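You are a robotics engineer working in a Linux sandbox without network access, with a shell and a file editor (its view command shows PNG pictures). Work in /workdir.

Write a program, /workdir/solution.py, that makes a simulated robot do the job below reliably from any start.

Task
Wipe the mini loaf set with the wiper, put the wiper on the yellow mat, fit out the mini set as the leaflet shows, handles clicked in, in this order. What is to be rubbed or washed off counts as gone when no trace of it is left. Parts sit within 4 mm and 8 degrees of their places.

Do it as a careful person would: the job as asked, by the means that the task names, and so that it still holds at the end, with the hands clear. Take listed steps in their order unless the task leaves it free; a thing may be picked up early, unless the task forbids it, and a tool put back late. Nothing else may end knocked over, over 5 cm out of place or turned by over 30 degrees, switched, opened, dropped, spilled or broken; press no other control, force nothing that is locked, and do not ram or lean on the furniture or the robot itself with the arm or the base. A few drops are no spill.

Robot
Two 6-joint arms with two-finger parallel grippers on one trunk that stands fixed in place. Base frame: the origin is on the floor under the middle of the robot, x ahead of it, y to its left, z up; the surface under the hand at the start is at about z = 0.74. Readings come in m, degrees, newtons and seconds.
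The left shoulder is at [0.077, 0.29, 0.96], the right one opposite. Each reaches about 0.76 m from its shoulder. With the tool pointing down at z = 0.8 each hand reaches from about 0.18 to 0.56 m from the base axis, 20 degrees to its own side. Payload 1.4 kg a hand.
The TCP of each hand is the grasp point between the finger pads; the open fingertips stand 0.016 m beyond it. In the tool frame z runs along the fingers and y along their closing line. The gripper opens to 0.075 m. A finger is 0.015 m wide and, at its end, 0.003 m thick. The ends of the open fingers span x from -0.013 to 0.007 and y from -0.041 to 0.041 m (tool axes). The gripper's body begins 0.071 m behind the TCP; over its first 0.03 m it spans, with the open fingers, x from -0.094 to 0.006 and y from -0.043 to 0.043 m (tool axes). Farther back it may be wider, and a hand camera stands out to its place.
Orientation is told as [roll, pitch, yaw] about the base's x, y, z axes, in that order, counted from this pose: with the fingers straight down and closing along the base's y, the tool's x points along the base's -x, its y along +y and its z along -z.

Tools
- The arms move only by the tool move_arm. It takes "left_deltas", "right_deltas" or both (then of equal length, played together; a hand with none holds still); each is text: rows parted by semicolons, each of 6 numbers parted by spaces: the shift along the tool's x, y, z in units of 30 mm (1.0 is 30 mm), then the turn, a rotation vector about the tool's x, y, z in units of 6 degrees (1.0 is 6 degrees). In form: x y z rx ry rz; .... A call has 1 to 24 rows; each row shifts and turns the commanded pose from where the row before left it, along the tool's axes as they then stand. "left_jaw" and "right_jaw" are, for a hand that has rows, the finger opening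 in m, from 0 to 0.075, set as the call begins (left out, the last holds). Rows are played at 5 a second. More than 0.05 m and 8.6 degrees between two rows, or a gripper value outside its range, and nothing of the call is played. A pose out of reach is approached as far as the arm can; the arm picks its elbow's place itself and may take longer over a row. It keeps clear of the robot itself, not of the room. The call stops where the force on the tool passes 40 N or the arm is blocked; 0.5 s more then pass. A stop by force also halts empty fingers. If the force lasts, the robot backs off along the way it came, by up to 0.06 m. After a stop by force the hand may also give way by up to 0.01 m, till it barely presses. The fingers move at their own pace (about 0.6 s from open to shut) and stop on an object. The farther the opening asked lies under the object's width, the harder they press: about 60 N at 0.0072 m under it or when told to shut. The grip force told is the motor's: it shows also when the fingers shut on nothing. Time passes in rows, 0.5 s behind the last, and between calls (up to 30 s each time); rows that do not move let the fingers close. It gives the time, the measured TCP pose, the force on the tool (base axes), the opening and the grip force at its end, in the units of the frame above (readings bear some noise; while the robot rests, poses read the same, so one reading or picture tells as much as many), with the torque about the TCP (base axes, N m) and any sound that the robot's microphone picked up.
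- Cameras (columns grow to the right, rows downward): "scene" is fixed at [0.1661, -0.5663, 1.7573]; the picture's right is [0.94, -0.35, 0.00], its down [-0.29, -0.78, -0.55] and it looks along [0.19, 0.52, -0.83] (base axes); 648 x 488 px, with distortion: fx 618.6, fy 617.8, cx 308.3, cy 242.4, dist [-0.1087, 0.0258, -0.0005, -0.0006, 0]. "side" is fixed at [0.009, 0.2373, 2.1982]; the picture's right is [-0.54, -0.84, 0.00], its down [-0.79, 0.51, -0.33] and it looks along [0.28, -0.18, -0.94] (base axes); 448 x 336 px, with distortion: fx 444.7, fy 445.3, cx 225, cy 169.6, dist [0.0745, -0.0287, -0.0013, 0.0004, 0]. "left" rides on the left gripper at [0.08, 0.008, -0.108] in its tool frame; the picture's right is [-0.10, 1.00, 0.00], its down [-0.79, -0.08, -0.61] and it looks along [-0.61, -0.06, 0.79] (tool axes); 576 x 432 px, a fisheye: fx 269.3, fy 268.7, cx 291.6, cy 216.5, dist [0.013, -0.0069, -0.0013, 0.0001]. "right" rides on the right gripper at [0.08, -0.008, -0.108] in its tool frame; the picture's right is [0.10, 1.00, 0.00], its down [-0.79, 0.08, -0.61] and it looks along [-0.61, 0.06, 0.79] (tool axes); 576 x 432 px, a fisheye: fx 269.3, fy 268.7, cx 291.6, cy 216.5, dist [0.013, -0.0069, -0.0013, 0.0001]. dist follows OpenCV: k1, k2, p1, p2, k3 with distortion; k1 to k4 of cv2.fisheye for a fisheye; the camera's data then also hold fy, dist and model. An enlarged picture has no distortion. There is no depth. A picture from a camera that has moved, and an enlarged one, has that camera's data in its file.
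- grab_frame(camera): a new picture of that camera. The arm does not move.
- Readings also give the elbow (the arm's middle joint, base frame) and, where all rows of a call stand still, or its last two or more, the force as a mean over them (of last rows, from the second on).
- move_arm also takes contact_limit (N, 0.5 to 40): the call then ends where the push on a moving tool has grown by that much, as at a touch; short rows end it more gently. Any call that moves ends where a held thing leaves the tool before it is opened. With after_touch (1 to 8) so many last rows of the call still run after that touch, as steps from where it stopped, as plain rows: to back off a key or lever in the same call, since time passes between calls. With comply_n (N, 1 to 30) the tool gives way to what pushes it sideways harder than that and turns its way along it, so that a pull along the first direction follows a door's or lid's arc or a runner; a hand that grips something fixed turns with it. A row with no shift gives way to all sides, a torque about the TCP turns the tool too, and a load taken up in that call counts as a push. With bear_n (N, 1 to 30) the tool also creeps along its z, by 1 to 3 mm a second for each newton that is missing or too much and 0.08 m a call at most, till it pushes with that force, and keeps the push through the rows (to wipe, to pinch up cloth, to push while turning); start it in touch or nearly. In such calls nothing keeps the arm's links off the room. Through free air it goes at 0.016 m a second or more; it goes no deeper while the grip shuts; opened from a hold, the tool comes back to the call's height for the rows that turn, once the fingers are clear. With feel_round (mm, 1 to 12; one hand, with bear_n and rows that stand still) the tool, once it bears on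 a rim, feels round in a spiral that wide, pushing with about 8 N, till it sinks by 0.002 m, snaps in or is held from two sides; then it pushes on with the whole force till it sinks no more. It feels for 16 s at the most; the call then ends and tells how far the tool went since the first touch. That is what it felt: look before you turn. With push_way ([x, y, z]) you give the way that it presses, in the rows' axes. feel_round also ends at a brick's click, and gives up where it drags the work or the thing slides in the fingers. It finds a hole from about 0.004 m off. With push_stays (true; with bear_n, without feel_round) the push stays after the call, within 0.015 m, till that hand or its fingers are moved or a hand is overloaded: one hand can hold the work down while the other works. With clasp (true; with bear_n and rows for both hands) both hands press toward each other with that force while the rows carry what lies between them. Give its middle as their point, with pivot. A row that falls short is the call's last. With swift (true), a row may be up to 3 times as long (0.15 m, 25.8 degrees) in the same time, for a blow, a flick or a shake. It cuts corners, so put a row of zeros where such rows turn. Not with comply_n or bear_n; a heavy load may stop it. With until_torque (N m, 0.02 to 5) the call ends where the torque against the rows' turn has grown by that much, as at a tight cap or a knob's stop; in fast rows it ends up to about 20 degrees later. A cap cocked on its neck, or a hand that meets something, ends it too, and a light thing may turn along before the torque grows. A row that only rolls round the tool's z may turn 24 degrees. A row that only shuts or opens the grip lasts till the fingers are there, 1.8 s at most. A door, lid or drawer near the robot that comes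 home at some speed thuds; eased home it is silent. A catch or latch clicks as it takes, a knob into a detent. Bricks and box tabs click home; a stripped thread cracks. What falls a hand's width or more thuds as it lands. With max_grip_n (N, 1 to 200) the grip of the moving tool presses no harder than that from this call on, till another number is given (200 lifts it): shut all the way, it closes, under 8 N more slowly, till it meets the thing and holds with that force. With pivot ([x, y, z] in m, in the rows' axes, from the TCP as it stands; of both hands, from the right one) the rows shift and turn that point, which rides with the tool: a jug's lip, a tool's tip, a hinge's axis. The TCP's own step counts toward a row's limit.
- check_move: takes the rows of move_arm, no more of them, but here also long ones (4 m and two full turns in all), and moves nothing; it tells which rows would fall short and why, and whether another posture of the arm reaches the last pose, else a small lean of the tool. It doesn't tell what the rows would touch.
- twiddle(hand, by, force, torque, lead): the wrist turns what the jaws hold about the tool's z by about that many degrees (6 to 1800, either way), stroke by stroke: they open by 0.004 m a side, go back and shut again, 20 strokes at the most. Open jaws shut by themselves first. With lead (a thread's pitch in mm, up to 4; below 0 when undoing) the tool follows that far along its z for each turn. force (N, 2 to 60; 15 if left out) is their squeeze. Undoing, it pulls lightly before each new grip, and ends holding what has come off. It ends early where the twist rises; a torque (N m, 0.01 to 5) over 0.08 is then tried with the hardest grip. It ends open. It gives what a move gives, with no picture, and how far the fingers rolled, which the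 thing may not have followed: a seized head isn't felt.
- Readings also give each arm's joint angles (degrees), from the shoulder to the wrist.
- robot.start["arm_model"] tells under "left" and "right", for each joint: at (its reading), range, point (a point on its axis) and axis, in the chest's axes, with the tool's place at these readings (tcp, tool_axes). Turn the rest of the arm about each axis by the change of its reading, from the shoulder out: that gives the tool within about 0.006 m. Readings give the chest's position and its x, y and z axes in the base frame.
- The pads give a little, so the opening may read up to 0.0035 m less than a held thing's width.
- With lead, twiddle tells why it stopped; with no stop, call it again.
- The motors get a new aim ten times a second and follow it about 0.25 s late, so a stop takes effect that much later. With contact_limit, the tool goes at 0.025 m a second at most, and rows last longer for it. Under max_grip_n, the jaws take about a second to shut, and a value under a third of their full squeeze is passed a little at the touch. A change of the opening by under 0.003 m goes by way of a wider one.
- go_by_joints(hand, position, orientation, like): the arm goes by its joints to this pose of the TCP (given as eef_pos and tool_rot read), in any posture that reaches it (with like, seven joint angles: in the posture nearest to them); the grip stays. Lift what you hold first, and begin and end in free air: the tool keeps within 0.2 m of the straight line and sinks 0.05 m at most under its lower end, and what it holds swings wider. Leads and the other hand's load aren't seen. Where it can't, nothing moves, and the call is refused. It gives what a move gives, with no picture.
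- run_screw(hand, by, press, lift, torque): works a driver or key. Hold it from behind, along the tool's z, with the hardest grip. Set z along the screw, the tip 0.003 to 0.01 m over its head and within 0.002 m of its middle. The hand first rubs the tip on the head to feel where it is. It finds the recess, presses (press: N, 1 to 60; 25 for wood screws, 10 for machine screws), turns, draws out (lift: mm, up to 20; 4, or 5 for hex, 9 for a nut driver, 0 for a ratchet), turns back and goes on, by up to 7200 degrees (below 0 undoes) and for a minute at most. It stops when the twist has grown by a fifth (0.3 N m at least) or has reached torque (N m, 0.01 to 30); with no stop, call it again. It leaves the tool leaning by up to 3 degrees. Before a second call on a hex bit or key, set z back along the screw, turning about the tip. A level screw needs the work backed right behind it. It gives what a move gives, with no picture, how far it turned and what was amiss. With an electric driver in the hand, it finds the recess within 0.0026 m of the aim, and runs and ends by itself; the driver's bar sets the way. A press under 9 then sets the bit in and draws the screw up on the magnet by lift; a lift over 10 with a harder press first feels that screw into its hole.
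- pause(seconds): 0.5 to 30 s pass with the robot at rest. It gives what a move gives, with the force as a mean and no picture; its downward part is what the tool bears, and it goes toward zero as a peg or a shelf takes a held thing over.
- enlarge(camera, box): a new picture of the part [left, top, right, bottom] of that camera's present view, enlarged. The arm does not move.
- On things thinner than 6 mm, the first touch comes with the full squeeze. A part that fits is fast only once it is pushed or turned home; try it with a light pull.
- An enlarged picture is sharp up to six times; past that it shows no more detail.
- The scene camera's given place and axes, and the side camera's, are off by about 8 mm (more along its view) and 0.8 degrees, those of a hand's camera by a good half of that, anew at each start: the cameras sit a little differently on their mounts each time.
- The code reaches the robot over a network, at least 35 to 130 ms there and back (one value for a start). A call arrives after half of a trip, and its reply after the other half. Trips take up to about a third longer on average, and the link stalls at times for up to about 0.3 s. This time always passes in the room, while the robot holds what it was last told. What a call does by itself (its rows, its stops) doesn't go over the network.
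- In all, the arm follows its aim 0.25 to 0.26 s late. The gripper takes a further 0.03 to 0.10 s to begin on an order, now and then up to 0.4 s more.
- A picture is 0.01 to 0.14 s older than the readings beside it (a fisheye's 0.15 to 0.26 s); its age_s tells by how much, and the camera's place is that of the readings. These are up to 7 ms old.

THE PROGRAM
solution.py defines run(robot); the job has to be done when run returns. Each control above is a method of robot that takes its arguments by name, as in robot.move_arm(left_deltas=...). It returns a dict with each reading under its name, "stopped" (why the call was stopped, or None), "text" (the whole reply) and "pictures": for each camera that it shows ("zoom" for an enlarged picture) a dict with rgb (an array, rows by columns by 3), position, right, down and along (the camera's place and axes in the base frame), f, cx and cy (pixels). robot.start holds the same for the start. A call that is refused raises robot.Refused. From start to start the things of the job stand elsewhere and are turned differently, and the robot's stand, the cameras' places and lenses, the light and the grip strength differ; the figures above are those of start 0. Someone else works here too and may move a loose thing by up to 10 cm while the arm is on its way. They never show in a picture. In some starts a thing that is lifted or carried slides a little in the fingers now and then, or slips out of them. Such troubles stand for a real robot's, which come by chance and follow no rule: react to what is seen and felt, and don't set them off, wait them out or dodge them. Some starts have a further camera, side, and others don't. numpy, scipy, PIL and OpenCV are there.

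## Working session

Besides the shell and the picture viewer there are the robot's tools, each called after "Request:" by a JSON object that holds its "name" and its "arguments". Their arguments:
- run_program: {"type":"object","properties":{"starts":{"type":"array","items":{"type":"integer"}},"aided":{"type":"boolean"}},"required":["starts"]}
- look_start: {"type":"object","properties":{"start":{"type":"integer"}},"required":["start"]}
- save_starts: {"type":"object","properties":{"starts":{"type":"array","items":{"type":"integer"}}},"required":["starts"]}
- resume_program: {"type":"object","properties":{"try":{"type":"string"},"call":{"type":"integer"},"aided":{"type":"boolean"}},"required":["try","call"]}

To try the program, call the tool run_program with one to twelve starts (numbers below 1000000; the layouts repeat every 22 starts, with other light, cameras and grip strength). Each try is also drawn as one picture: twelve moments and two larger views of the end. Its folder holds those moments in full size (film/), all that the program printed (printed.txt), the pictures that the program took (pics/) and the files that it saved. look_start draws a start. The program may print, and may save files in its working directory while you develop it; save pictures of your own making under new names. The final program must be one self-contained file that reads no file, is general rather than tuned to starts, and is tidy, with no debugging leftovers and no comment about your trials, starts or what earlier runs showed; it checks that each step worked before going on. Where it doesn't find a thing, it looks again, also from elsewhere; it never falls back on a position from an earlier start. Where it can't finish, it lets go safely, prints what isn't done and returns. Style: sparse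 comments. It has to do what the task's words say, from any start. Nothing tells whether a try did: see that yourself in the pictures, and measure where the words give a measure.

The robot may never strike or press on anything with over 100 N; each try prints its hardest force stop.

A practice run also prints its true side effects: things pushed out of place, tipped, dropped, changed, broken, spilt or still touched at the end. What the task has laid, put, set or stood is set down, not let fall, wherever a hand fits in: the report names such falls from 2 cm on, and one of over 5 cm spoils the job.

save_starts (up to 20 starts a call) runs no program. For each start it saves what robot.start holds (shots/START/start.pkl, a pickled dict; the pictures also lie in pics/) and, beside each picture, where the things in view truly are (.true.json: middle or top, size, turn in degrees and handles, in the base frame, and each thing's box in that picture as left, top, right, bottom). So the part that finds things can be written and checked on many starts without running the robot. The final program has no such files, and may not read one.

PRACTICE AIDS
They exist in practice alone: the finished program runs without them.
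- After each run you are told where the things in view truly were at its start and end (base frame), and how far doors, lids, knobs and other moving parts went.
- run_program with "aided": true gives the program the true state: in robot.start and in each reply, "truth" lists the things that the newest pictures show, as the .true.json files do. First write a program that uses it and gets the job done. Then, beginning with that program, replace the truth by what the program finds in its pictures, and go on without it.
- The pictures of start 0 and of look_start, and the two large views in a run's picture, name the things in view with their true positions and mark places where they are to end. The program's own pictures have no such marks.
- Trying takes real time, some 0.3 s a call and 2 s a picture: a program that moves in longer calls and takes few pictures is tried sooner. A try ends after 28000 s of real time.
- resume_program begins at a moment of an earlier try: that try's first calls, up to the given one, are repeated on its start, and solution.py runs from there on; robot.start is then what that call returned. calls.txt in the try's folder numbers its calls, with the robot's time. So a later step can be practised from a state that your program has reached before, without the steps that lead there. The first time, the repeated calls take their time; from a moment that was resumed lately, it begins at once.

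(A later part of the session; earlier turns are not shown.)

```bash
cd /workdir && cat src/g_cell.py src/h_hands.py
```

```text
# ---------------------------------------------------------------- looking

BENCH = np.array([0.24, 0.78, -0.48, 0.56])


class Astray(Exception):
    """A thing is not where it was thought to be."""

    def __init__(self, thing):
        self.thing = thing


class Stuck(Exception):
    """The job cannot go on."""


class Cell:
    """The robot, its cameras and the things that they have shown."""

    def __init__(self, robot):
        self.robot, self.belief, self.things = robot, Belief(), []
        self.left, self.right = self.arms = [Arm(robot, name, self.belief) for name in ('left', 'right')]
        self.fixed = [FixedCamera(name, robot.start['pictures'][name], self.belief)
                      for name in ('scene', 'side') if name in robot.start['pictures']]
        self.set, self.rack, self.cloth, self.mat = Thing(SET), Thing(RACK), Thing(CLOTH), None
        self.floors, self.dividers, self.lids = ([Thing(kind) for _ in range(3)] for kind in (FLOOR, DIVIDER, LID))
        self.handles = [Thing(HANDLE), Thing(HANDLE)]
        self.seats, self.bounds, self.before = {}, None, None

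    def known(self, *but):
        return [thing for thing in self.things if thing.place is not None and thing not in but]

    def room(self, *but):
        return Room([thing for thing in self.known(*but) if not isinstance(thing.holder, Arm)])

    def put(self, thing, place, cov, holder=None):
        thing.place, thing.holder = place, holder
        self.belief.renew(thing, cov)
        for arm in self.arms:
            arm.held = thing if holder is arm else None if arm.held is thing else arm.held
        if thing not in self.things:
            self.things.append(thing)

    def lose(self, thing):
        self.put(thing, None, ON_TABLE)
        thing.done = thing.clicked = False

    def doubt(self, thing, cov):
        self.belief.loosen(thing.slots, cov)

    def picture(self, eye, points=None):
        """A new picture; with points in the base frame, an enlarged one round them."""
        reply = None
        if not all(arm.rested for arm in self.arms):
            rest = self.robot.pause(seconds=0.5)
            for arm in self.arms:
                arm.read(rest)
                arm.rested = True
        if points is not None:
            P = apply(inv(eye.camera), points)
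            uv = eye.lens.project(P[eye.lens.in_sight(P)])
            if len(uv):
                size = np.array([eye.lens.w, eye.lens.h])
                half = np.clip(np.ptp(uv, axis=0).max() / 2 + 12, 40, 160)
                middle = np.clip((uv.min(0) + uv.max(0)) / 2, half, size - half)
                reply = self.robot.enlarge(camera=eye.name, box=[int(v) for v in (*middle - half, *middle + half)])
        reply = reply or self.robot.grab_frame(camera=eye.name)
        view = View(reply['pictures'].get('zoom') or reply['pictures'][eye.name])
        view.eye, view.camera, view.cover = eye, eye.camera, eye.faces()
        return view

    def cover(self, camera, *but):
        back = inv(camera)
        return np.concatenate([NO_FACES] + [apply(back @ other.pose, other.shape.faces) for other in self.known(*but)])

    def see(self, view, thing):
        """Fits a thing to a picture and learns from it; None where it doesn't show as expected."""
        eye, cover, shape = view.eye, self.cover(view.eye.camera, thing), thing.shape

        def fitter(prior, cov):
            fit = locate(view, shape, prior, cov, cover)
            good = fit.score > thing.kind.least and fit.count > 24 and fit.off < 6
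            note_fit(self, view, thing, shape, prior, fit, cover, good)  # dev
            return fit if good else None

        noise = spread(0.5, 0.2) if view.fisheye else spread(0.2, 0.1)
        parts = {eye, thing, thing.holder or thing}
        return self.belief.measure(lambda: inv(eye.camera) @ thing.pose, parts, noise, fitter)

    def see_fingers(self, view):
        arm = view.eye

        def fitter(prior, cov):
            fit = locate(view, finger_shape(arm.width), prior, cov)
            note('fingers', arm.name, 'score %.2f off %.1f' % (fit.score, fit.off), mmdeg(inv(prior) @ fit.T))  # dev
            return fit if fit.score > 0.5 else None

        view.cover = NO_FACES
        self.belief.measure(lambda: inv(arm.eye), [arm], spread(0.3, 0.15), fitter)
        view.cover = arm.faces()

    def look(self, arm, thing, *others):
        """Learns from a wide picture of the set and the things, then from a close one of the first."""
        view = self.picture(arm)
        for other in (self.set, *others):
            self.see(view, other)
        wide = self.see(view, thing)
        return bool(self.see(self.picture(arm, thing.points()), thing) or wide)

    def search(self, view, lost, area):
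        """Looks for lost things of one kind on the table, and enters those that a close picture bears out."""
        eye, kind, shape = view.eye, lost[0].kind, lost[0].shape
        taken = [box for thing in self.known() for box in apply(thing.pose, thing.shape.corners())]
        rough = carried(spread([4, 4, 2], [1, 1, 2.5]), inv(kind.rest))
        level = carried(spread([15, 15, 0.3], [0.1, 0.1, 3]), inv(kind.rest))

        def judge(picture, T):
            fit = locate(picture, shape, inv(eye.camera) @ T, rough, self.cover(eye.camera), tries=2)
            T = eye.camera @ fit.T @ inv(kind.rest)
            return (2 * fit.score + fit.tab) / 3 * (fit.count > 40), flat(*T[:2, 3], yaw_of(T)) @ kind.rest

        def free(T):
            return Room(self.known(self.mat), 0).clearance(apply(T @ inv(kind.rest), [[0, 0, 0.003]])) > 10

        found = sightings(view, eye.camera, shape, flat(0, 0) @ kind.rest, area, kind.yaws, taken, 3 + 3 * len(lost))
        ranked = sorted((judge(view, T) for T in found if free(T)), key=lambda pair: -pair[0])
        for score, T in ranked:
            if lost and score > kind.least - 0.1 and free(T):
                close = view if kind is SET else self.picture(eye, apply(T, shape.P))
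                turns = (T, T @ HALF_TURN) if kind is LID else (T,)
                score, T = max((judge(close, pose) for pose in turns), key=lambda pair: pair[0])
                note('search', eye.name, kind.name, '%.2f' % score, T[:2, 3] * 1000, '%.0f' % yaw_of(T))  # dev
                if score > kind.least + 0.05:
                    self.put(lost[0], T, level)
                    if self.see(close, lost[0]):
                        lost = lost[1:]
                    else:
                        self.lose(lost[0])

    def plan_view(self, view, z, area=BENCH, cell=2 * MM):
        """Points of a level grid, their colours, and which of them the picture has."""
        points = level_grid(area, z, cell)
        return (points, *view.colours(apply(inv(view.eye.camera), points)))

    def search_mat(self, view):
        points, rgb, shown = self.plan_view(view, TABLE + 4 * MM)
        both = ndimage.binary_closing(shown & (yellowish(rgb) | reddish(rgb)), np.ones((5, 5)))
        patch = largest_patch(both, 5000, 9)
        if patch is not None:
            centre, size, yaw = cv2.minAreaRect((points[patch, :2] / MM).astype(np.float32))
            note('mat', view.eye.name, np.round(centre), np.round(size), round(yaw))  # dev
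            if min(size) > 150 and max(size) < 260:
                self.mat = Thing(Kind('mat', block_shape(size[0] / 2, size[1] / 2, 0, 4)))
                self.put(self.mat, flat(*np.multiply(centre, MM), yaw), ON_TABLE)

    def cloth_cells(self, view):
        """Where the picture shows the cloth, as points at about its height."""
        for z in (10, 40):
            points, rgb, shown = self.plan_view(view, TABLE + z * MM)
            patch = largest_patch(shown & reddish(rgb), 350)
            if patch is None:
                return None
            if np.any(np.abs(apply(inv(self.set.pose), points[patch].mean(0))[:2]) > [0.08, 0.15]):
                break
        return points[patch]

    def leads(self, change, point):
        """Spots near a point where a picture has changed most, and the point itself."""
        ground = level_grid(around(point, 0.3), 0.0, 5 * MM)
        ground[..., 2] = np.minimum(self.room().heights(ground), TABLE + 0.045) + 8 * MM
        amount, shown = change.colours(apply(inv(change.camera), ground))
        away, spots = norm(ground[..., :2] - point[:2], axis=-1), []
        weight = ndimage.gaussian_filter(amount * shown * (ground[..., 0] > BENCH[0]), 4) * np.exp(-away / 0.3)
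        while len(spots) < 2 and weight.max() > 0.05:
            spots.append(ground.reshape(-1, 3)[weight.argmax()])
            weight *= norm((ground - spots[-1])[..., :2], axis=-1) > 0.065
        if all(norm((spot - point)[:2]) > 0.04 for spot in spots):
            spots.append(ground.reshape(-1, 3)[away.argmin()])
        return spots

    def weigh(self, views, change, kind, T):
        """Fits a guessed pose to pictures; gives the share of edges met, how new the place looks, and the pose."""
        cov, fits = carried(spread(2.5, 3), frame(kind.shape.P.mean(0))), []
        for view in views * 2:
            fits.append(locate(view, kind.shape, inv(view.camera) @ T, cov, self.cover(view.camera), 2))
            T, cov = view.camera @ fits[-1].T, fits[-1].cov + spread(0.7, 0.3)
        fits, P = fits[len(views):], apply(T, kind.shape.P)
        twin = any(other.kind is kind and norm(other.points().mean(0) - P.mean(0)) < 0.006 for other in self.known())
        score = sum(fit.score * fit.count for fit in fits) / (sum(fit.count for fit in fits) + 15)
        return 0 if twin else score, change.colours(apply(inv(change.camera), P)[None])[0].mean(), T


# ---------------------------------------------------------------- moving things

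STILL = np.eye(4)[None]
LIFT = offset(z=np.array([0, 22, 50]))
SLANTS = offset(z=9) @ offset(R=turn('y', np.array([0, -3, 3, -6, 6]))) @ offset(z=-9)
PARKING = {side: tool([0.16, 0.525 * side, 0.98], 66 * side, 5) for side in (-1, 1)}
UP = np.array([0.0, 0.0, 1.0])


class Place:
    """Poses for a thing in a holder's frame, the shifts on the way there, the slants at which it may be put there,
    how deep in mm it sinks into a slot or socket, and by how many degrees it may lean in it."""

    def __init__(self, holder, poses, steps=LIFT, slants=STILL, depth=0.0, play=4):
        self.holder, self.poses, self.steps, self.slants, self.depth, self.play = holder, poses, steps, slants, depth, play

    @property
    def origin(self):
        return np.eye(4) if self.holder is None else self.holder.pose

    def holds(self, thing):
        if thing.place is None or isinstance(thing.holder, Arm):
            return False
        misses = (gap(self.origin @ pose @ offset(z=12), thing.pose @ offset(z=12)) for pose in self.poses)
        return any(mm < 3.6 and deg < self.play for mm, deg in misses)


class Route:
    """An arm and a grip that take a thing, slanted as given, to a pose of a place."""

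    def __init__(self, cost, thing, arm=None, grips=None, grip=None, start=None, place=None, pose=None, end=None):
        self.cost, self.thing, self.arm, self.grips, self.grip = cost, thing, arm, grips, grip
        self.start, self.place, self.pose, self.end = start, place, pose, end
        self.source = thing.stance

    def at(self, x=0.0, y=0.0, z=0.0):
        """The tool's pose with the thing shifted by so many mm from its place."""
        return self.place.origin @ offset(x, y, z) @ self.pose @ self.end @ inv(self.thing.place)

    def miss(self):
        """The thing's shift from its place in mm."""
        return (inv(self.place.origin) @ self.thing.pose - self.pose)[:3, 3] / MM

    def engaged(self):
        """Whether a lid is on its rim or a handle in its sockets already."""
        return self.place.holder is not None and np.all(np.abs(self.miss()) < [150 if self.thing.kind is LID else 4, 4, 4])


class Hands(Cell):

    def travel(self, arm, goal, jaw=None):
        """Goes by the joints, with the shoulder raised as far as what lies between asks for."""
        if not arm.held and jaw is None:
            jaw = arm.width
        if goal is not PARKING[arm.side]:
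            self.park(*(other for other in self.arms if other is not arm))
        room, (centres, radii) = self.room(), hand_balls(max(arm.width, jaw or 0))
        if arm.held:
            load = apply(arm.held.place, np.r_[arm.held.shape.P[::4], arm.held.shape.corners().reshape(-1, 3)])
            centres, radii = np.r_[centres, load], np.r_[radii, np.zeros(len(load))]
        a, b, t = arm.meant, arm.angles(goal)[0], np.linspace(0, 1, 41)[:, None]
        ways = []
        for lift in np.radians([0, 3, 6, 10, 15, 22]):
            wait = min(0.12, lift)
            way = a + (b - a) * np.clip((t - wait) / (1 - 2 * wait), 0, 1)
            way[:, 1:2] -= lift * np.minimum(1, np.minimum(t, 1 - t) / 0.2)
            poses = arm.placed(way)
            clear = room.clearance(apply(poses, centres), radii)
            need = np.min([clear[i] + 0.25 * norm(poses[:, :3, 3] - poses[i, :3, 3], axis=1) / MM for i in (0, -1)], 0)
            ways.append((min(0, (clear - np.minimum(need, 22) + 2).min()), way, poses))
            if ways[-1][0] == 0:
                break
        _, way, poses = max(ways, key=lambda found: found[0])
        note('travel', arm.name, 'lifts', [round(float(w[0])) for w in ways], goal[:3, 3] * 1000)  # dev
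        rows = np.cumsum([0] + [max(*np.divide(gap(A, B), (36, 7.2)), 1e-6) for A, B in zip(poses, poses[1:])])
        share = np.linspace(0, 1, int(rows[-1] * 1.1) + 3)[1:]
        share -= 0.08 / np.pi * np.sin(2 * np.pi * share)
        path = np.transpose([np.interp(share * rows[-1], rows, joint) for joint in way.T])
        if arm.adrift and room.clearance(apply(arm.pose, centres), radii) > 20:
            arm.regain()
        for _ in range(3):
            if arm.play(path, jaw=jaw):
                break
            self.check(arm)
            path = path[norm(path - arm.q, axis=1).argmin():]
        self.check(arm)

    def park(self, *arms):
        for arm in arms:
            if not arm.parked:
                self.travel(arm, PARKING[arm.side])
                arm.parked = True

    def check(self, arm):
        """Raises Astray where the fingers have nothing between them any more."""
        if arm.held and (arm.width < 0.4 * arm.grip_width or 'left the tool' in arm.heard):
            note('SLIPPED', arm.held.name, arm.width, arm.held.pose[:3, 3] * 1000)  # dev
            raise Astray(arm.held)

    def overlooks(self, points, count, *own):
        """Brings a hand's camera over points, which may be a thing's own, each time to another spot; yields its arm."""
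        points, room = points[np.linspace(0, len(points) - 1, 24).astype(int)], self.room()
        x, y, z = grid((-150, -110, -75, -40, 0), (-70, -35, 0, 35, 70), (150, 185, 220))
        spots, costs, poses = points.mean(0) + np.c_[x, y, z] * MM, [], []
        turns = tips(0, 0, 0, *grid(np.arange(-90, 91, 18), (-5, 3, 12, 22, 32)))[:, :3, :3]
< truncated lines 300-303 >
...te(cost)
            P = apply(inv(T[fine] @ arm.eye), points)
            behind = hidden(P.reshape(-1, 3), apply(inv(arm.eye), gripper_faces(0.075))).reshape(P.shape[:2])
            cost[fine] += 60 * (behind | ~arm.lens.in_sight(P, 12)).mean(1)
            costs.append(cost)
            poses.append(T)
        blocked = np.array([hidden(points - spot, self.cover(frame(spot), *own)).mean() for spot in spots])
        costs = np.array(costs) + (60 * blocked + ((x + 50) / 60) ** 2 + (y / 45) ** 2)[:, None]
        for _ in range(count):
            a, s, t = np.unravel_index(costs.argmin(), costs.shape)
            if not np.isfinite(costs.min()):
                return
            note('overlook', self.arms[a].name, '%.1f' % costs.min(), x[s], y[s], z[s], round(yaw_of(poses[a][s, t] @ HALF_TURN)))  # dev
            self.travel(self.arms[a], poses[a][s, t], 0.075)
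            yield self.arms[a]
            costs[:, norm(spots[:, :2] - spots[s, :2], axis=1) < 0.068] += 30

    def lookouts(self, near=None):
        """Pictures from one place after the other, each with the area worth searching."""
        self.park(*self.arms)
        for camera in self.fixed:
            yield self.picture(camera), BENCH
        spots = np.transpose(grid((0.38, 0.58), (-0.32, -0.1, 0.12, 0.34)))
        for x, y in sorted(spots, key=lambda spot: 0 if near is None else norm(spot - near[:2])):
            arm = self.left if y > 0 else self.right
            self.travel(arm, tool([0.16 + 0.6 * x, y, 0.9], -20 * arm.side * (abs(y) < 0.2), 50 * x - 19), 0.075)
            view = self.picture(arm)
            if self.set.place is not None:
                self.see(view, self.set)
            yield view, around((x, y), 0.2)

    def find(self, things, near=None):
        for view, area in self.lookouts(near):
            for kind in dict.fromkeys(thing.kind for thing in things):
                lost = [thing for thing in things if thing.kind is kind and thing.place is None]
                if lost and (kind is SET or self.set.place is not None):
                    self.search(view, lost, area)
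            if self.mat is None and self.set.place is not None:
                self.search_mat(view)
            if self.mat and all(thing.place is not None for thing in things):
                return True
        return False

    def free_seats(self, kind):
        return [seat for seat in self.seats[kind] if not any(seat.holds(thing) for thing in self.known() if thing.kind is kind)]

    def drop(self, thing):
        """Gives a thing up for lost, and takes the hand that held it away."""
        arm = thing.holder
        self.lose(thing)
        if isinstance(arm, Arm):
            arm.line(arm.pose, free=False, jaw=arm.grip_width + 0.02)
            arm.line(backed(arm.pose, 60))

    def scene(self):
        self.park(*self.arms)
        view = self.picture(self.fixed[0])
        self.see(view, self.set)
        view.camera = view.eye.camera
        return view

    def trace(self, thing, last):
        """Poses that a thing may have come to from its last one, the likeliest first."""
        kind, change, found = thing.kind, changes(self.before, self.scene()), []
        for spot in self.leads(change, apply(last, kind.shape.P.mean(0))):
            views = []
            for arm in self.overlooks(level_grid(around(spot, 0.05), spot[2], 0.02).reshape(-1, 3), 3):
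                views.append(self.picture(arm))
                self.see(views[-1], self.set)
                views[-1].camera = arm.camera
            keep_case(self, thing, last, spot, change, views)  # dev
            guesses = [(0.2 * (seat.depth > 0), seat.origin @ seat.poses[0]) for seat in self.free_seats(kind)] + [(0, last)]
            guesses = [(favour, T) for favour, T in guesses if norm((T[:3, 3] - spot)[:2]) < 0.1]
            for favour, T in guesses + [(0, T) for T in landings(views, change, kind, last, spot, self.room())]:
                score, new, T = self.weigh(views, change, kind, T)
                note('trace', spot * 1000, '%.2f %.2f %.1f' % (score, new, favour), mmdeg(inv(flat(0, 0)) @ T).round(1))  # dev
                if score > kind.least - 0.1:
                    found.append((score + 0.4 * new + favour, T))
        return [T for _, T in sorted(found, key=lambda pair: -pair[0])]

    def recover(self, thing):
        """Finds a thing again that has slipped, has been moved or has missed its place."""
        last = thing.pose
        self.drop(thing)
        seats = self.free_seats(thing.kind)
        for T in self.trace(thing, last)[:3]:
            self.put(thing, T, carried(spread(1.5, 1.5), frame(thing.shape.P.mean(0))))
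            if any(self.look(arm, thing) for arm in self.overlooks(thing.points(), 2, thing)):
                break
            self.lose(thing)
        if thing.place is None and not self.find([thing], last[:3, 3]):
            raise Stuck('a %s is nowhere to be seen' % thing.name)
        thing.traced = True
        for seat in seats:
            if seat.holds(thing):
                self.put(thing, inv(seat.origin) @ thing.pose, spread(0.7, 0.7), seat.holder)
        note('RECOVERED', thing.name, thing.holder and thing.holder.name, mmdeg(inv(flat(0, 0)) @ thing.pose))  # dev

    def toil(self, arm, thing, place, room):
        """The cost of each grip at each pose of a place, and the slant that goes with it."""
        ways, costs = place.origin @ place.steps @ (place.poses[:, None] @ place.slants)[:, :, None], []
        for grips in thing.kind.grips:
            poses = ways @ grips.poses[:, None, None, None]
            if thing.kind is HANDLE:
                poses = np.concatenate([poses, backed(poses[..., :1, :, :], np.array([[20], [45]]))], -3)
            costs.append(room.strain(arm, poses, grips.opening).max(-1) + grips.cost[:, None, None] / 2)
        cost = np.concatenate(costs) + (np.degrees(np.arccos(place.slants[:, 2, 2])) / 3) ** 2
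        return cost.min(-1), cost.argmin(-1)

    def plan(self, thing, goal, stands=()):
        """The best route to the goal, or the first of two that lead there by way of a stand."""
        room, grips = self.room(thing), [(grips, pose) for grips in thing.kind.grips for pose in grips.poses]
        here = Place(None, thing.stance[None], LIFT, SLANTS if thing.slotted else STILL)
        out, into = ([self.toil(arm, thing, place, room) for arm in self.arms] for place in (here, goal))
        take, bring = (np.array([cost.min(1) for cost, _ in ends]) for ends in (out, into))
        best = Route(np.inf, thing)
        for place in (goal, *stands):
            there = into if place is goal else [self.toil(arm, thing, place, room) for arm in self.arms]
            costs = np.array([cost for cost, _ in there])
            total = take[..., None] + costs
            if place is not goal:
                detour = norm((place.origin @ place.poses - thing.pose)[:, :2, 3], axis=1)
                total += 6 + (bring[..., None] + costs).min((0, 1)) + detour
            if total.size and total.min() < best.cost:
                a, g, p = np.unravel_index(total.argmin(), total.shape)
                best = Route(total.min(), thing, self.arms[a], *grips[g], here.slants[out[a][1][g, 0]],
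                             place, place.poses[p], place.slants[there[a][1][g, p]])
            if not np.isfinite(take).any():
                break
        return best

    def on_bench(self, thing, poses):
        """Whether a thing at these poses keeps to the ground that the job's things took up at the start."""
        P = apply(poses, thing.shape.corners().reshape(-1, 3))
        return (P[..., :2] @ self.bounds[:, :2].T + self.bounds[:, 2]).max((1, 2)) < 0.02

    def stands(self, thing):
        """Places where a thing can be put down to be gripped anew."""
        kind = thing.kind
        seats = self.free_seats(kind) if kind in (DIVIDER, HANDLE) else []
        if kind is DIVIDER or seats and thing.holder:
            return seats
        xs, turns = ((0.33, 0.36, 0.39), 90) if kind is HANDLE else (np.arange(0.3, 0.62, 0.03), 22.5)
        poses = flat(*grid(xs, np.arange(-0.2, 0.5, 0.045), np.arange(-180, 180, turns))) @ kind.rest
        poses = poses[self.on_bench(thing, poses)]
        poses = poses[Room(self.known(thing), 0).clearance(apply(poses, thing.shape.P[::3])) > 14]
        return [Place(None, poses, LIFT[::2])] + seats

    def grasp(self, route):
        """Closes the fingers on a thing; False where it stands so differently that the route has to be planned anew."""
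        arm, thing, grips = route.arm, route.thing, route.grips
        self.travel(arm, backed(thing.stance @ route.start @ route.grip, 45), grips.opening)
        if thing.holder is None:
            self.doubt(thing, carried(spread([4, 4, 0.4], [0.5, 0.5, 2]), frame(R=thing.pose[:3, :3].T)))
        if not self.look(arm, thing, *{thing.holder} - {None, self.set}) and not thing.traced:
            raise Astray(thing)
        if np.any(np.greater(gap(route.source, thing.stance), (14, 8))):
            return False
        route.source, thing.traced = thing.stance, False
        pose = thing.stance @ route.start @ route.grip
        arm.reach(backed(pose, 20), 3)
        arm.reach(pose, 1.8)
        note('grip at', mmdeg(inv(pose) @ arm.pose), arm.force)  # dev
        if grips.sink:
            arm.line(backed(pose, -grips.sink), free=False)
        arm.jaws(0, max_grip_n=grips.newtons)
        note('shut', thing.name, arm.width, mmdeg(inv(pose) @ arm.pose))  # dev
        if not max(0.4 * grips.width, grips.width - 0.01) < arm.width < grips.width + 0.003:
            arm.jaws(grips.opening)
            arm.line(backed(pose, 50))
            raise Astray(thing)
        # the pads square the thing up; it keeps only its shift and turn in their plane
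        slip, seated = untwist(inv(arm.pose) @ thing.pose @ route.grip) * [1, 0, 1, 0, 1, 0], thing.holder is not None
        self.put(thing, twist(slip) @ inv(route.grip), spread(0.1, 0.1), arm)
        self.doubt_grip(thing, 1)
        arm.grip_width, arm.heard = grips.width, ''
        if seated and thing.kind is HANDLE:
            # leaning legs would jam in their holes
            route.source = upright(route.source @ offset(z=7)) @ offset(z=-7)
            arm.line(route.source @ inv(thing.place), step=6, free=False)
        return True

    def carry(self, route, goal):
        """Lifts the thing, takes it to a pose of the tool and looks how it sits in the fingers there."""
        arm = route.arm
        start = arm.placed(arm.meant)
        for z, step in ((22, 8), (50, 15)):
            arm.line(raised(start, z), step=step)
            self.check(arm)
        self.travel(arm, goal)
        self.look_held(arm)

    def doubt_grip(self, thing, mm):
        """Allows for sliding and turning between the pads, and for rolling where the thing is round."""
        self.doubt(thing, carried(spread([mm, 0.15, mm], [0.3, 1.3 * mm, 0.3]), inv(thing.place) @ offset(z=10)))
        if thing.kind is HANDLE:
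            self.doubt(thing, carried(spread(0, [1.3 * mm, 0, 0]), offset(z=BAR_Z)))

    def look_held(self, arm):
        for mm in (1, 6):
            self.doubt_grip(arm.held, mm)
            seen = self.look(arm, arm.held)
            self.check(arm)
            if seen:
                return

    def release(self, route, cov):
        """Lets the thing go at its place and draws the hand up."""
        arm = route.arm
        arm.line(arm.pose, step=8, free=False)
        arm.jaws(route.grips.opening)
        self.put(route.thing, route.pose, cov, route.place.holder)
        arm.line(backed(arm.pose, 20), backed(arm.pose, 48), step=12)

    def inspect(self, arm, thing):
        """Looks at a thing that was put down; what lies in a tin shows only from above."""
        if (thing.holder is not self.set or thing.kind in (LID, HANDLE)) and self.look(arm, thing):
            return
        if not any(self.look(other, thing) for other in self.overlooks(thing.points(), 2, thing)):
            raise Astray(thing)

    def drag(self, lid, newtons):
        """Draws a lid within reach, with two fingertips pressed on its top; False where there is no way."""
        room, opening, shares = self.room(lid), 0.05, (0, 0.33, 0.67, 1)
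        x, yaw, lean = grid((-20, 10, 35, 60), np.arange(-180, 180, 15), (20, 30, 38, 45))
        touches = tips(x, 0, 9.4 + 6 * np.sin(np.radians(lean)), yaw, lean)
        touches = touches[(np.abs(apply(touches, [[0, 0.03, 0.016], [0, -0.03, 0.016]])[..., 0]) < 0.075).all(1)]
        dx, dy, spin = grid(np.arange(-300, 0, 30), np.arange(-90, 91, 30), (-30, 0, 30))
        ways = offset(np.outer(dx, shares), np.outer(dy, shares)) @ upright(lid.pose)
        ways = ways @ offset(R=turn('z', np.outer(spin, shares)))
        clear = Room(self.known(lid), 0).clearance(apply(ways, lid.shape.P[::3]))
        fine = (clear[:, 1:] > np.minimum(clear[:, :1], 12) - 1).all(1) & self.on_bench(lid, ways[:, -1])
        if not fine.any():
            return False
        ways, effort, found = ways[fine], (np.hypot(dx, dy) / 60 + np.abs(spin) / 30)[fine], []
        for arm in self.arms:
            after = self.toil(arm, lid, Place(None, ways[:, -1], LIFT[::2]), room)[0].min(0)
            cost = room.strain(arm, ways @ touches[:, None, None], opening).max(-1) + 3 * after + effort
            cost += norm(touches[:, :2, 3], axis=1)[:, None] / 0.04
            t, w = np.unravel_index(cost.argmin(), cost.shape)
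            found.append((cost[t, w], arm, touches[t], ways[w]))
        cost, arm, touch, way = min(found, key=lambda entry: entry[0])
        note('DRAG', arm.name, cost, apply(touch, [0, 0, 0.016]) * 1000, 180 - tilt_of(touch), way[0, :2, 3] * 1000, way[-1, :2, 3] * 1000, yaw_of(way[0]), yaw_of(way[-1]))  # dev
        if not np.isfinite(cost):
            return False
        self.travel(arm, raised(way[0] @ touch, 45), opening)
        self.doubt(lid, spread([4, 4, 0], [0, 0, 2]))
        if not self.look(arm, lid):
            raise Astray(lid)
        if gap(way[0], lid.pose)[0] < 12:
            arm.line(raised(way[0] @ touch, 4), step=12)
            for share in (0.3, 1):
                arm.line(way[0] @ touch, step=4, free=False, force=-share * newtons * UP)
            note('drag press', arm.force, (arm.pose - way[0] @ touch)[:3, 3] * 1000)  # dev
            start, pull = arm.pose, unit(way[-1, :3, 3] - way[0, :3, 3])
            arm.line(*way[1:] @ touch, step=10, free=False, force=newtons * (0.3 * pull - UP))
            note('dragged', arm.force, (arm.pose - way[-1] @ touch)[:3, 3] * 1000)  # dev
            moved = arm.pose @ inv(start) @ way[0]
            self.put(lid, flat(*moved[:2, 3], yaw_of(moved)), spread([8, 8, 0.3], [0.1, 0.1, 5]))
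            arm.line(arm.pose, free=False)
            arm.line(raised(arm.pose, 60))
            self.inspect(arm, lid)
        return True
```

```bash
cd /workdir && cat src/j_job.py src/k_run.py src/f_kinds.py
```

```text
# ---------------------------------------------------------------- fitting out

FLOOR_Z, LID_Z, NOSE = TIN_Z + 6, 50.0, 84.5
RACK_DEPTH, SLOT_DEPTH, SOCKET_DEPTH = 14.0, 17.8, 22.0
CREEP = 0.7  # the fingertips creep outward as they press down
IN_SET = spread([1.2, 1.2, 0.7], [0.8, 0.8, 1.2])
IN_SLOT = {DIVIDER: spread([0.8, 0.8, 0.4], [0.4, 4, 1.2]), HANDLE: spread([0.7, 0.7, 0.3], [4, 0.3, 1])}


def both_ways(T):
    return np.array([T, T @ HALF_TURN])


def rises(*mm):
    return offset(z=np.array(mm))


class Job(Wiper):

    def survey(self):
        things = [self.set, *self.floors, self.rack, *self.lids]
        self.rack.shape = loaded_rack_shape()
        if not self.find(things):
            missing = {thing.name for thing in things if thing.place is None} or {'mat'}
            raise Stuck('not found: ' + ', '.join(missing))
        # what a far camera has shown is only a first idea
        for thing in things:
            self.doubt(thing, spread([12, 12, 0], [0, 0, 2.5]) if thing is self.set else spread([4, 4, 0], [0, 0, 1]))
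        for floor in self.floors:
            if Room([self.mat], 0).clearance(floor.points()) < 6:
                self.doubt(floor, spread([1, 1, 2], [2.5, 1.5, 0]))
        for arm in self.arms:
            middle = self.set.pose[1, 3] / 2
            for x, y, z, yaw, lean, jaw in ((0.4, 0.12, 0.92, -15, 10, 0.075), (0.48, 0.04, 0.88, -80, 25, 0.03)):
                self.travel(arm, tool([x, middle + y * arm.side, z], yaw * arm.side, lean), jaw)
                view = self.picture(arm)
                self.see_fingers(view)
                for thing in things:
                    if view.in_sight(apply(inv(arm.camera), thing.points())).mean() > 0.4:
                        self.see(view, thing)
        self.rack.shape = RACK.shape
        for thing, place in zip(self.dividers + self.handles, np.r_[SLOTS, HOLES]):
            self.put(thing, place, IN_SLOT[thing.kind], self.rack)
        corners = [apply(thing.pose, thing.shape.corners()).reshape(-1, 3) for thing in (self.mat, *things[1:])]
        self.bounds = ConvexHull(np.concatenate(corners)[:, :2]).equations

    def lower(self, route, *heights, x=0.0, y=0.0):
        for z in heights:
            route.arm.line(route.at(x, y, z), step=9)
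            note('lower', route.thing.name, z, route.miss(), route.arm.force)  # dev
            self.check(route.arm)

    def press(self, route, z, x=0.0, y=0.0, newtons=0.0):
        """Aims below what the thing may meet, and tells how high it stays."""
        route.arm.line(route.at(x, y, z), step=5, free=False, force=-newtons * UP)
        note('press', route.thing.name, z, newtons, route.miss(), route.arm.force)  # dev
        self.check(route.arm)
        return route.miss()[2]

    def enter(self, route):
        """Brings a divider into its slot or a handle into its sockets, trying round the place until it goes in."""
        arm, thing, depth = route.arm, route.thing, route.place.depth
        shifts = [(0, 0), (0, 0), (1.6, 0), (-1.6, 0), (0, 2), (0, -2), (3, 0), (-3, 0)]
        self.carry(route, route.at(z=depth + (35 if thing.kind is DIVIDER else 25)))
        for x, y in shifts:
            if thing.kind is DIVIDER:
                self.lower(route, depth + 15, x=x, y=y)
            arm.reach(route.at(x, y, depth + 8), 1.5, 2)
            self.check(arm)
            self.doubt_grip(thing, 0.7)
            view = self.picture(arm, np.r_[thing.points(), thing.points() - 0.014 * UP])
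            self.see(view, thing)
            self.see(view, route.place.holder)
            self.lower(route, depth + 4, depth + 1.5, x=x, y=y)
            if self.press(route, depth - 12, x, y) < depth - 5:
                self.press(route, -2, x / 2, y / 2)
                return True
        return False

    def set_down(self, route):
        """Puts a thing on the table, into a tin, a slot or the rack; False where it is still held."""
        kind, in_tin = route.thing.kind, route.place.holder is not None
        if route.place.depth:
            if not self.enter(route):
                return False
            self.release(route, IN_SLOT[kind])
        else:
            self.carry(route, route.at(z=62 if in_tin else 25))
            self.lower(route, *(25, 8) if in_tin else (6,), x=-CREEP)
            self.press(route, -4, -CREEP)
            self.release(route, IN_SET if in_tin else carried(ON_TABLE, inv(kind.rest)))
        return True

    def put_back(self, route):
        place = Place(None, route.source[None])
        for seat in self.free_seats(route.thing.kind):
            if gap(seat.origin @ seat.poses[0], route.source)[0] < 8:
                place = seat
        route.place, route.end = place, route.start
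        route.pose = min(place.poses, key=lambda pose: gap(place.origin @ pose, route.source)[1])
        if not self.set_down(route):
            self.release(route, IN_SLOT[route.thing.kind])

    def slide_lid(self, route):
        """Hooks the lid's nose, which has no lips, over the rim from one side, and pushes the lid home from there."""
        arm, lid = route.arm, route.thing

        def nose(x, y, z, dip=2.0, roll=0.0):
            slant = turn('x', roll) @ turn('y', dip)
            return route.place.origin @ route.pose @ offset(x, y, z, slant) @ offset(-NOSE) @ inv(lid.place)

        def nose_at():
            self.check(arm)
            note('nose', mmdeg(inv(route.place.origin @ route.pose) @ lid.pose @ offset(NOSE)), arm.force)  # dev
            return apply(inv(route.place.origin @ route.pose) @ lid.pose, [NOSE * MM, 0, 0]) / MM

        def hook(x, side):
            arm.line(nose(x, 3.5 * side, 22, roll=-5 * side))
            arm.reach(nose(x, 3.5 * side, 14, roll=-5 * side), 2)
            nose_at()  # dev
            arm.line(nose(x, 3.5 * side, 0, roll=-5 * side), step=4, free=False)
            nose_at()  # dev
            arm.line(nose(x, -6 * side, -1, roll=-5 * side), nose(x, -4 * side, -4), nose(x, 0, -5), step=3, free=False)
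            self.look_held(arm)
            if abs(nose_at()[2]) < 3.5:
                arm.line(nose(-55, 0, -5, 1.5), nose(-40, 0, -4, 1), step=6, free=False)
                if nose_at()[0] > -52:
                    return True
            arm.line(nose(x - 8, 0, 0), nose(x - 8, 0, 18), step=6, free=False)
            self.look_held(arm)
            return False

        if not route.engaged():
            self.carry(route, nose(-74, 0, 24))
            if not any(hook(x, side) for x, side in ((-74, 1), (-74, -1), (-76, 1), (-71, -1), (-72, 1))):
                return False
        ahead = nose_at()[0]
        way = [nose(x, 0, z, dip) for x, z, dip in ((-20, -3, 0.5), (30, -2, 0)) if x > ahead]
        arm.line(*way, nose(NOSE + 8, 0, 0, 0), step=10, free=False)
        for beyond in (16, 26):
            if nose_at()[0] < NOSE - 1.5:
                arm.line(nose(NOSE + beyond, 0, 0, 0), step=6, free=False)
        route.pose = route.pose @ offset(min(nose_at()[0] - NOSE + 1.5, 0))
        self.release(route, IN_SET)
        self.doubt(self.set, SET_PLAY)
        return True

    def click_handle(self, route):
        arm = route.arm
        if not route.engaged() and not self.enter(route):
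            return False
        for newtons in (3, 6, 9, 13, 18, 24):
            if 'snap' in arm.heard or self.press(route, -2, newtons=newtons) < -12:
                break
        if 'snap' not in arm.heard and route.miss()[2] < -12:
            arm.line(arm.pose, free=False)
            return False
        self.release(route, IN_SET)
        # one that stays put under the hardest push without a sound had clicked in before
        route.thing.clicked = arm.heard.rfind('snap') >= arm.heard.rfind('pop')
        return True

    def choose(self, things, goal):
        routes = [self.plan(thing, goal) for thing in things]
        route = min(routes, key=lambda route: route.cost)
        if route.cost > 6 and not (route.arm and route.engaged()):
            routes = [self.plan(thing, goal, self.stands(thing)) for thing in things]
            route = min(routes, key=lambda route: route.cost)
        note_route(route, routes, goal)  # dev
        return route

    def fit(self, things, goal, insert):
        """Brings one of the things to the goal and sees to it that it sits there."""
        self.before = self.scene()
        for attempt in range(14):
            things = [thing for thing in things if not thing.done]
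            for thing in things:
                if goal.holds(thing) and (thing.clicked or thing.kind is not HANDLE):
                    note('SITS', thing.name, min((mmdeg(inv(goal.origin @ T) @ thing.pose) for T in goal.poses), key=norm))  # dev
                    thing.done = True
                    return
            try:
                route = self.choose(things, goal)
                if route.cost > 14 and route.thing.kind is LID:
                    if self.drag(min(things, key=lambda lid: lid.pose[0, 3]), min(9 + 4 * attempt, 20)):
                        continue
                if not route.arm:
                    break
                if self.grasp(route):
                    self.route = route; checkpoint(self, 'grasped')  # dev
                    things = [route.thing]
                    if not (insert if route.place is goal else self.set_down)(route):
                        self.put_back(route)
                    self.inspect(route.arm, route.thing)
            except Astray as astray:
                self.recover(astray.thing)
        raise Stuck('a %s does not go to its place' % things[0].name)

    def fit_all(self, things, goals, spare, insert):
        self.seats[things[0].kind] = goals + spare
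        for goal in goals:
            if not any(thing.done and goal.holds(thing) for thing in things):
                self.fit(things, goal, insert)

    def fit_floors(self):
        tilts = np.array([0, -3, 3, -6, 6])
        slants = offset(z=70 * np.sin(np.radians(np.abs(tilts))), R=turn('y', tilts))
        tins = [Place(self.set, both_ways(offset(0, tin, TIN_Z)), rises(0, 25, 62), slants) for tin in TINS]
        self.fit_all(self.floors, tins, [], self.set_down)

    def fit_dividers(self):
        floors = sorted((floor.place for floor in self.floors), key=lambda T: -T[1, 3])
        slots = [Place(self.set, both_ways(flat(*T[:2, 3], yaw_of(T), FLOOR_Z * MM)), rises(0, 22, 53), SLANTS, SLOT_DEPTH, 10)
                 for T in floors]
        rack = [Place(self.rack, both_ways(T), LIFT, SLANTS, RACK_DEPTH, 10) for T in SLOTS]
        self.fit_all(self.dividers, slots, rack, self.set_down)

    def fit_lids(self):
        way = offset(np.array([0, 0, -85, -154]), 0, np.array([48, 0, 0, 25]))
        self.fit_all(self.lids, [Place(self.set, offset(0, tin, LID_Z)[None], way) for tin in TINS], [], self.slide_lid)

    def fit_handles(self):
        ends = [Place(self.set, both_ways(offset(0, y, SOCKET_Z - SOCKET_DEPTH)), rises(0, 22, 48), depth=SOCKET_DEPTH)
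                for y in (SOCKET_Y, -SOCKET_Y)]
        rack = [Place(self.rack, both_ways(T), depth=RACK_DEPTH, play=10) for T in HOLES]
        self.fit_all(self.handles, ends, rack, self.click_handle)

    def review(self):
        """Looks at what shows of the finished work, and mends what has come out of place."""
        shown = sorted(self.lids + self.handles, key=lambda thing: thing.pose[1, 3])
        for unseen in (shown[:3], shown[3:]):
            for thing in unseen:
                self.doubt(thing, IN_SET)
            for arm in self.overlooks(np.concatenate([thing.points() for thing in unseen]), 2, *unseen):
                view = self.picture(arm)
                self.see(view, self.set)
                unseen = [thing for thing in unseen if not self.see(view, thing)]
                if not unseen:
                    break
            for thing in unseen:
                self.recover(thing)
        for thing in shown:
            thing.done = any(seat.holder is self.set and seat.holds(thing) for seat in self.seats[thing.kind])
        note('REVIEW', [thing.done for thing in self.lids + self.handles])  # dev
        self.fit_lids()
        self.fit_handles()
        self.stow_cloth()

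    def withdraw(self):
        """Lowers what is still held onto what lies under it, and takes the hands away."""
        for arm in self.arms:
            if arm.held:
                P = apply(arm.held.pose, arm.held.shape.rims())
                arm.line(raised(arm.pose, (self.room().heights(P * [1, 1, 0]) - P[:, 2]).max() / MM), step=9, free=False)
                self.drop(arm.held)
        self.park(*self.arms)


def run(robot):
    job = Job(robot)
    steps = [('finding the things', job.survey), ('wiping, and the wiper on the mat', job.wipe),
             ('the false floors', job.fit_floors), ('the dividers', job.fit_dividers), ('the lids', job.fit_lids),
             ('the handles', job.fit_handles), ('the last check', job.review)]
    try:
        while steps:
            steps[0][1]()
            steps.pop(0)
    except (Stuck, robot.Refused) as reason:
        print('Stopped: %s. Not done: %s.' % (reason, '; '.join(name for name, _ in steps)))
    job.withdraw()


# ---------------------------------------------------------------- kinds of things

HALF_TURN = offset(R=turn('z', 180))
ON_TABLE = spread([3, 3, 0.3], [0.1, 0.1, 2])


class Grips:
    """Tool poses in a thing's frame, with their cost, the opening to come with, the width to be held, the squeeze,
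    and by how many mm the fingertips go on to find what the thing lies on."""

    def __init__(self, poses, cost, opening, width, newtons=200, sink=0):
        self.poses, self.cost, self.opening, self.width, self.newtons, self.sink = poses, cost, opening, width, newtons, sink


class Kind:
    """A shape with the turns to try when it is sought, the ways to hold it, and how it lies when it has fallen."""

    def __init__(self, name, shape, yaws=None, grips=(), rest=np.eye(4), least=0.55):
        self.name, self.shape, self.yaws, self.grips, self.rest, self.least = name, shape, yaws, grips, rest, least


def plate_grips(x, heights, shifts, leans, opening, thickness):
    """Grips from above on the faces of an upright plate that faces along x."""
    z, shift, lean, way = grid(heights, shifts, leans, (-1, 1))
    cost = ((lean - 20) / 16) ** 2 + shift / 12 + (z - min(heights)) / 6
    return Grips(tips(x, way * shift, z, 90 * way, lean), cost, opening, thickness)


def edge_grips():
    """Grips across a divider's upper corners."""
    lean, yaw = grid((15, 25, 35), (0, 180))
    return Grips(tips(0, 0, 40, yaw, lean) @ offset(z=10), 3 + ((lean - 20) / 16) ** 2, 0.075, 0.0625)


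def bar_grips(rolls, depths, shifts, opening, sink):
    """Grips on a handle's bar, rolled about it to either side, with the fingers reaching so far past its middle."""
    shift, lean, roll, depth, way = grid(shifts, (15, 28, 38, 46), np.union1d(rolls, np.negative(rolls)), depths, (-1, 1))
    past = depth - 6 * np.sin(np.radians(lean))
    x = way * (shift + past * np.tan(np.radians(lean)))
    poses = offset(z=BAR_Z, R=turn('x', roll)) @ tips(x, 0, -past, 90 - 90 * way, lean)
    cost = ((lean - 25) / 18) ** 2 + np.minimum(((np.abs(roll) - 15) / 30) ** 2, 4) - shift / 20 + 4 * np.maximum(7 - depth, 0)
    return Grips(poses, cost, opening, 0.0146, 25, sink)


SQUARE, HALF_ROUND, ROUND = np.arange(-24, 25, 3), np.arange(-90, 90, 4), np.arange(-180, 180, 6)
SET = Kind('loaf set', set_shape(), SQUARE, least=0.4)
RACK = Kind('rack', rack_shape(), SQUARE, least=0.45)
FLOOR = Kind('false floor', floor_shape(), HALF_ROUND, [plate_grips(0, (13, 16), (0, 9), (12, 20, 27, 33), 0.03, 0.009)])
DIVIDER = Kind('divider', divider_shape(), ROUND,
               [plate_grips(0, (26, 29), (0, 10), (12, 20, 28, 35, 41), 0.024, 0.0016), edge_grips()],
               offset(-20, 0, 0.8, turn('y', 90)))
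LID = Kind('lid', lid_shape(), HALF_ROUND, [plate_grips(-82.3, (15.5,), (0,), (8, 16, 25, 34, 41), 0.024, 0.0024)])
HANDLE = Kind('handle', handle_shape(), ROUND,
              [bar_grips((0, 20, 35, 45, 55), (15,), (0, -10), 0.029, 0),
               bar_grips(np.arange(64, 105, 8), (2, 3.5, 4.8, 6), (0,), 0.024, 3)],
              offset(0, 35, 1.2, turn('x', 84)), 0.42)
CLOTH = Kind('wiper', block_shape(60, 60, -10, 85))


def reddish(rgb):
    r, g, b = np.moveaxis(rgb.astype(float) + 3, -1, 0)
    return (r > 1.65 * g) & (r > 1.3 * b) & (b > 0.75 * g)


def yellowish(rgb):
    r, g, b = np.moveaxis(rgb.astype(float) + 3, -1, 0)
    return (g > 1.65 * b) & (r > g) & (r < 1.65 * g)


def largest_patch(mask, least, thin=3):
    """The largest patch of a mask once its thin parts are gone; None if it has too few cells."""
    labels = ndimage.label(ndimage.binary_opening(mask, np.ones((thin, thin))))[0]
    sizes = np.bincount(labels.ravel(), minlength=2)[1:]
    return labels == sizes.argmax() + 1 if sizes.max() >= least else None
```

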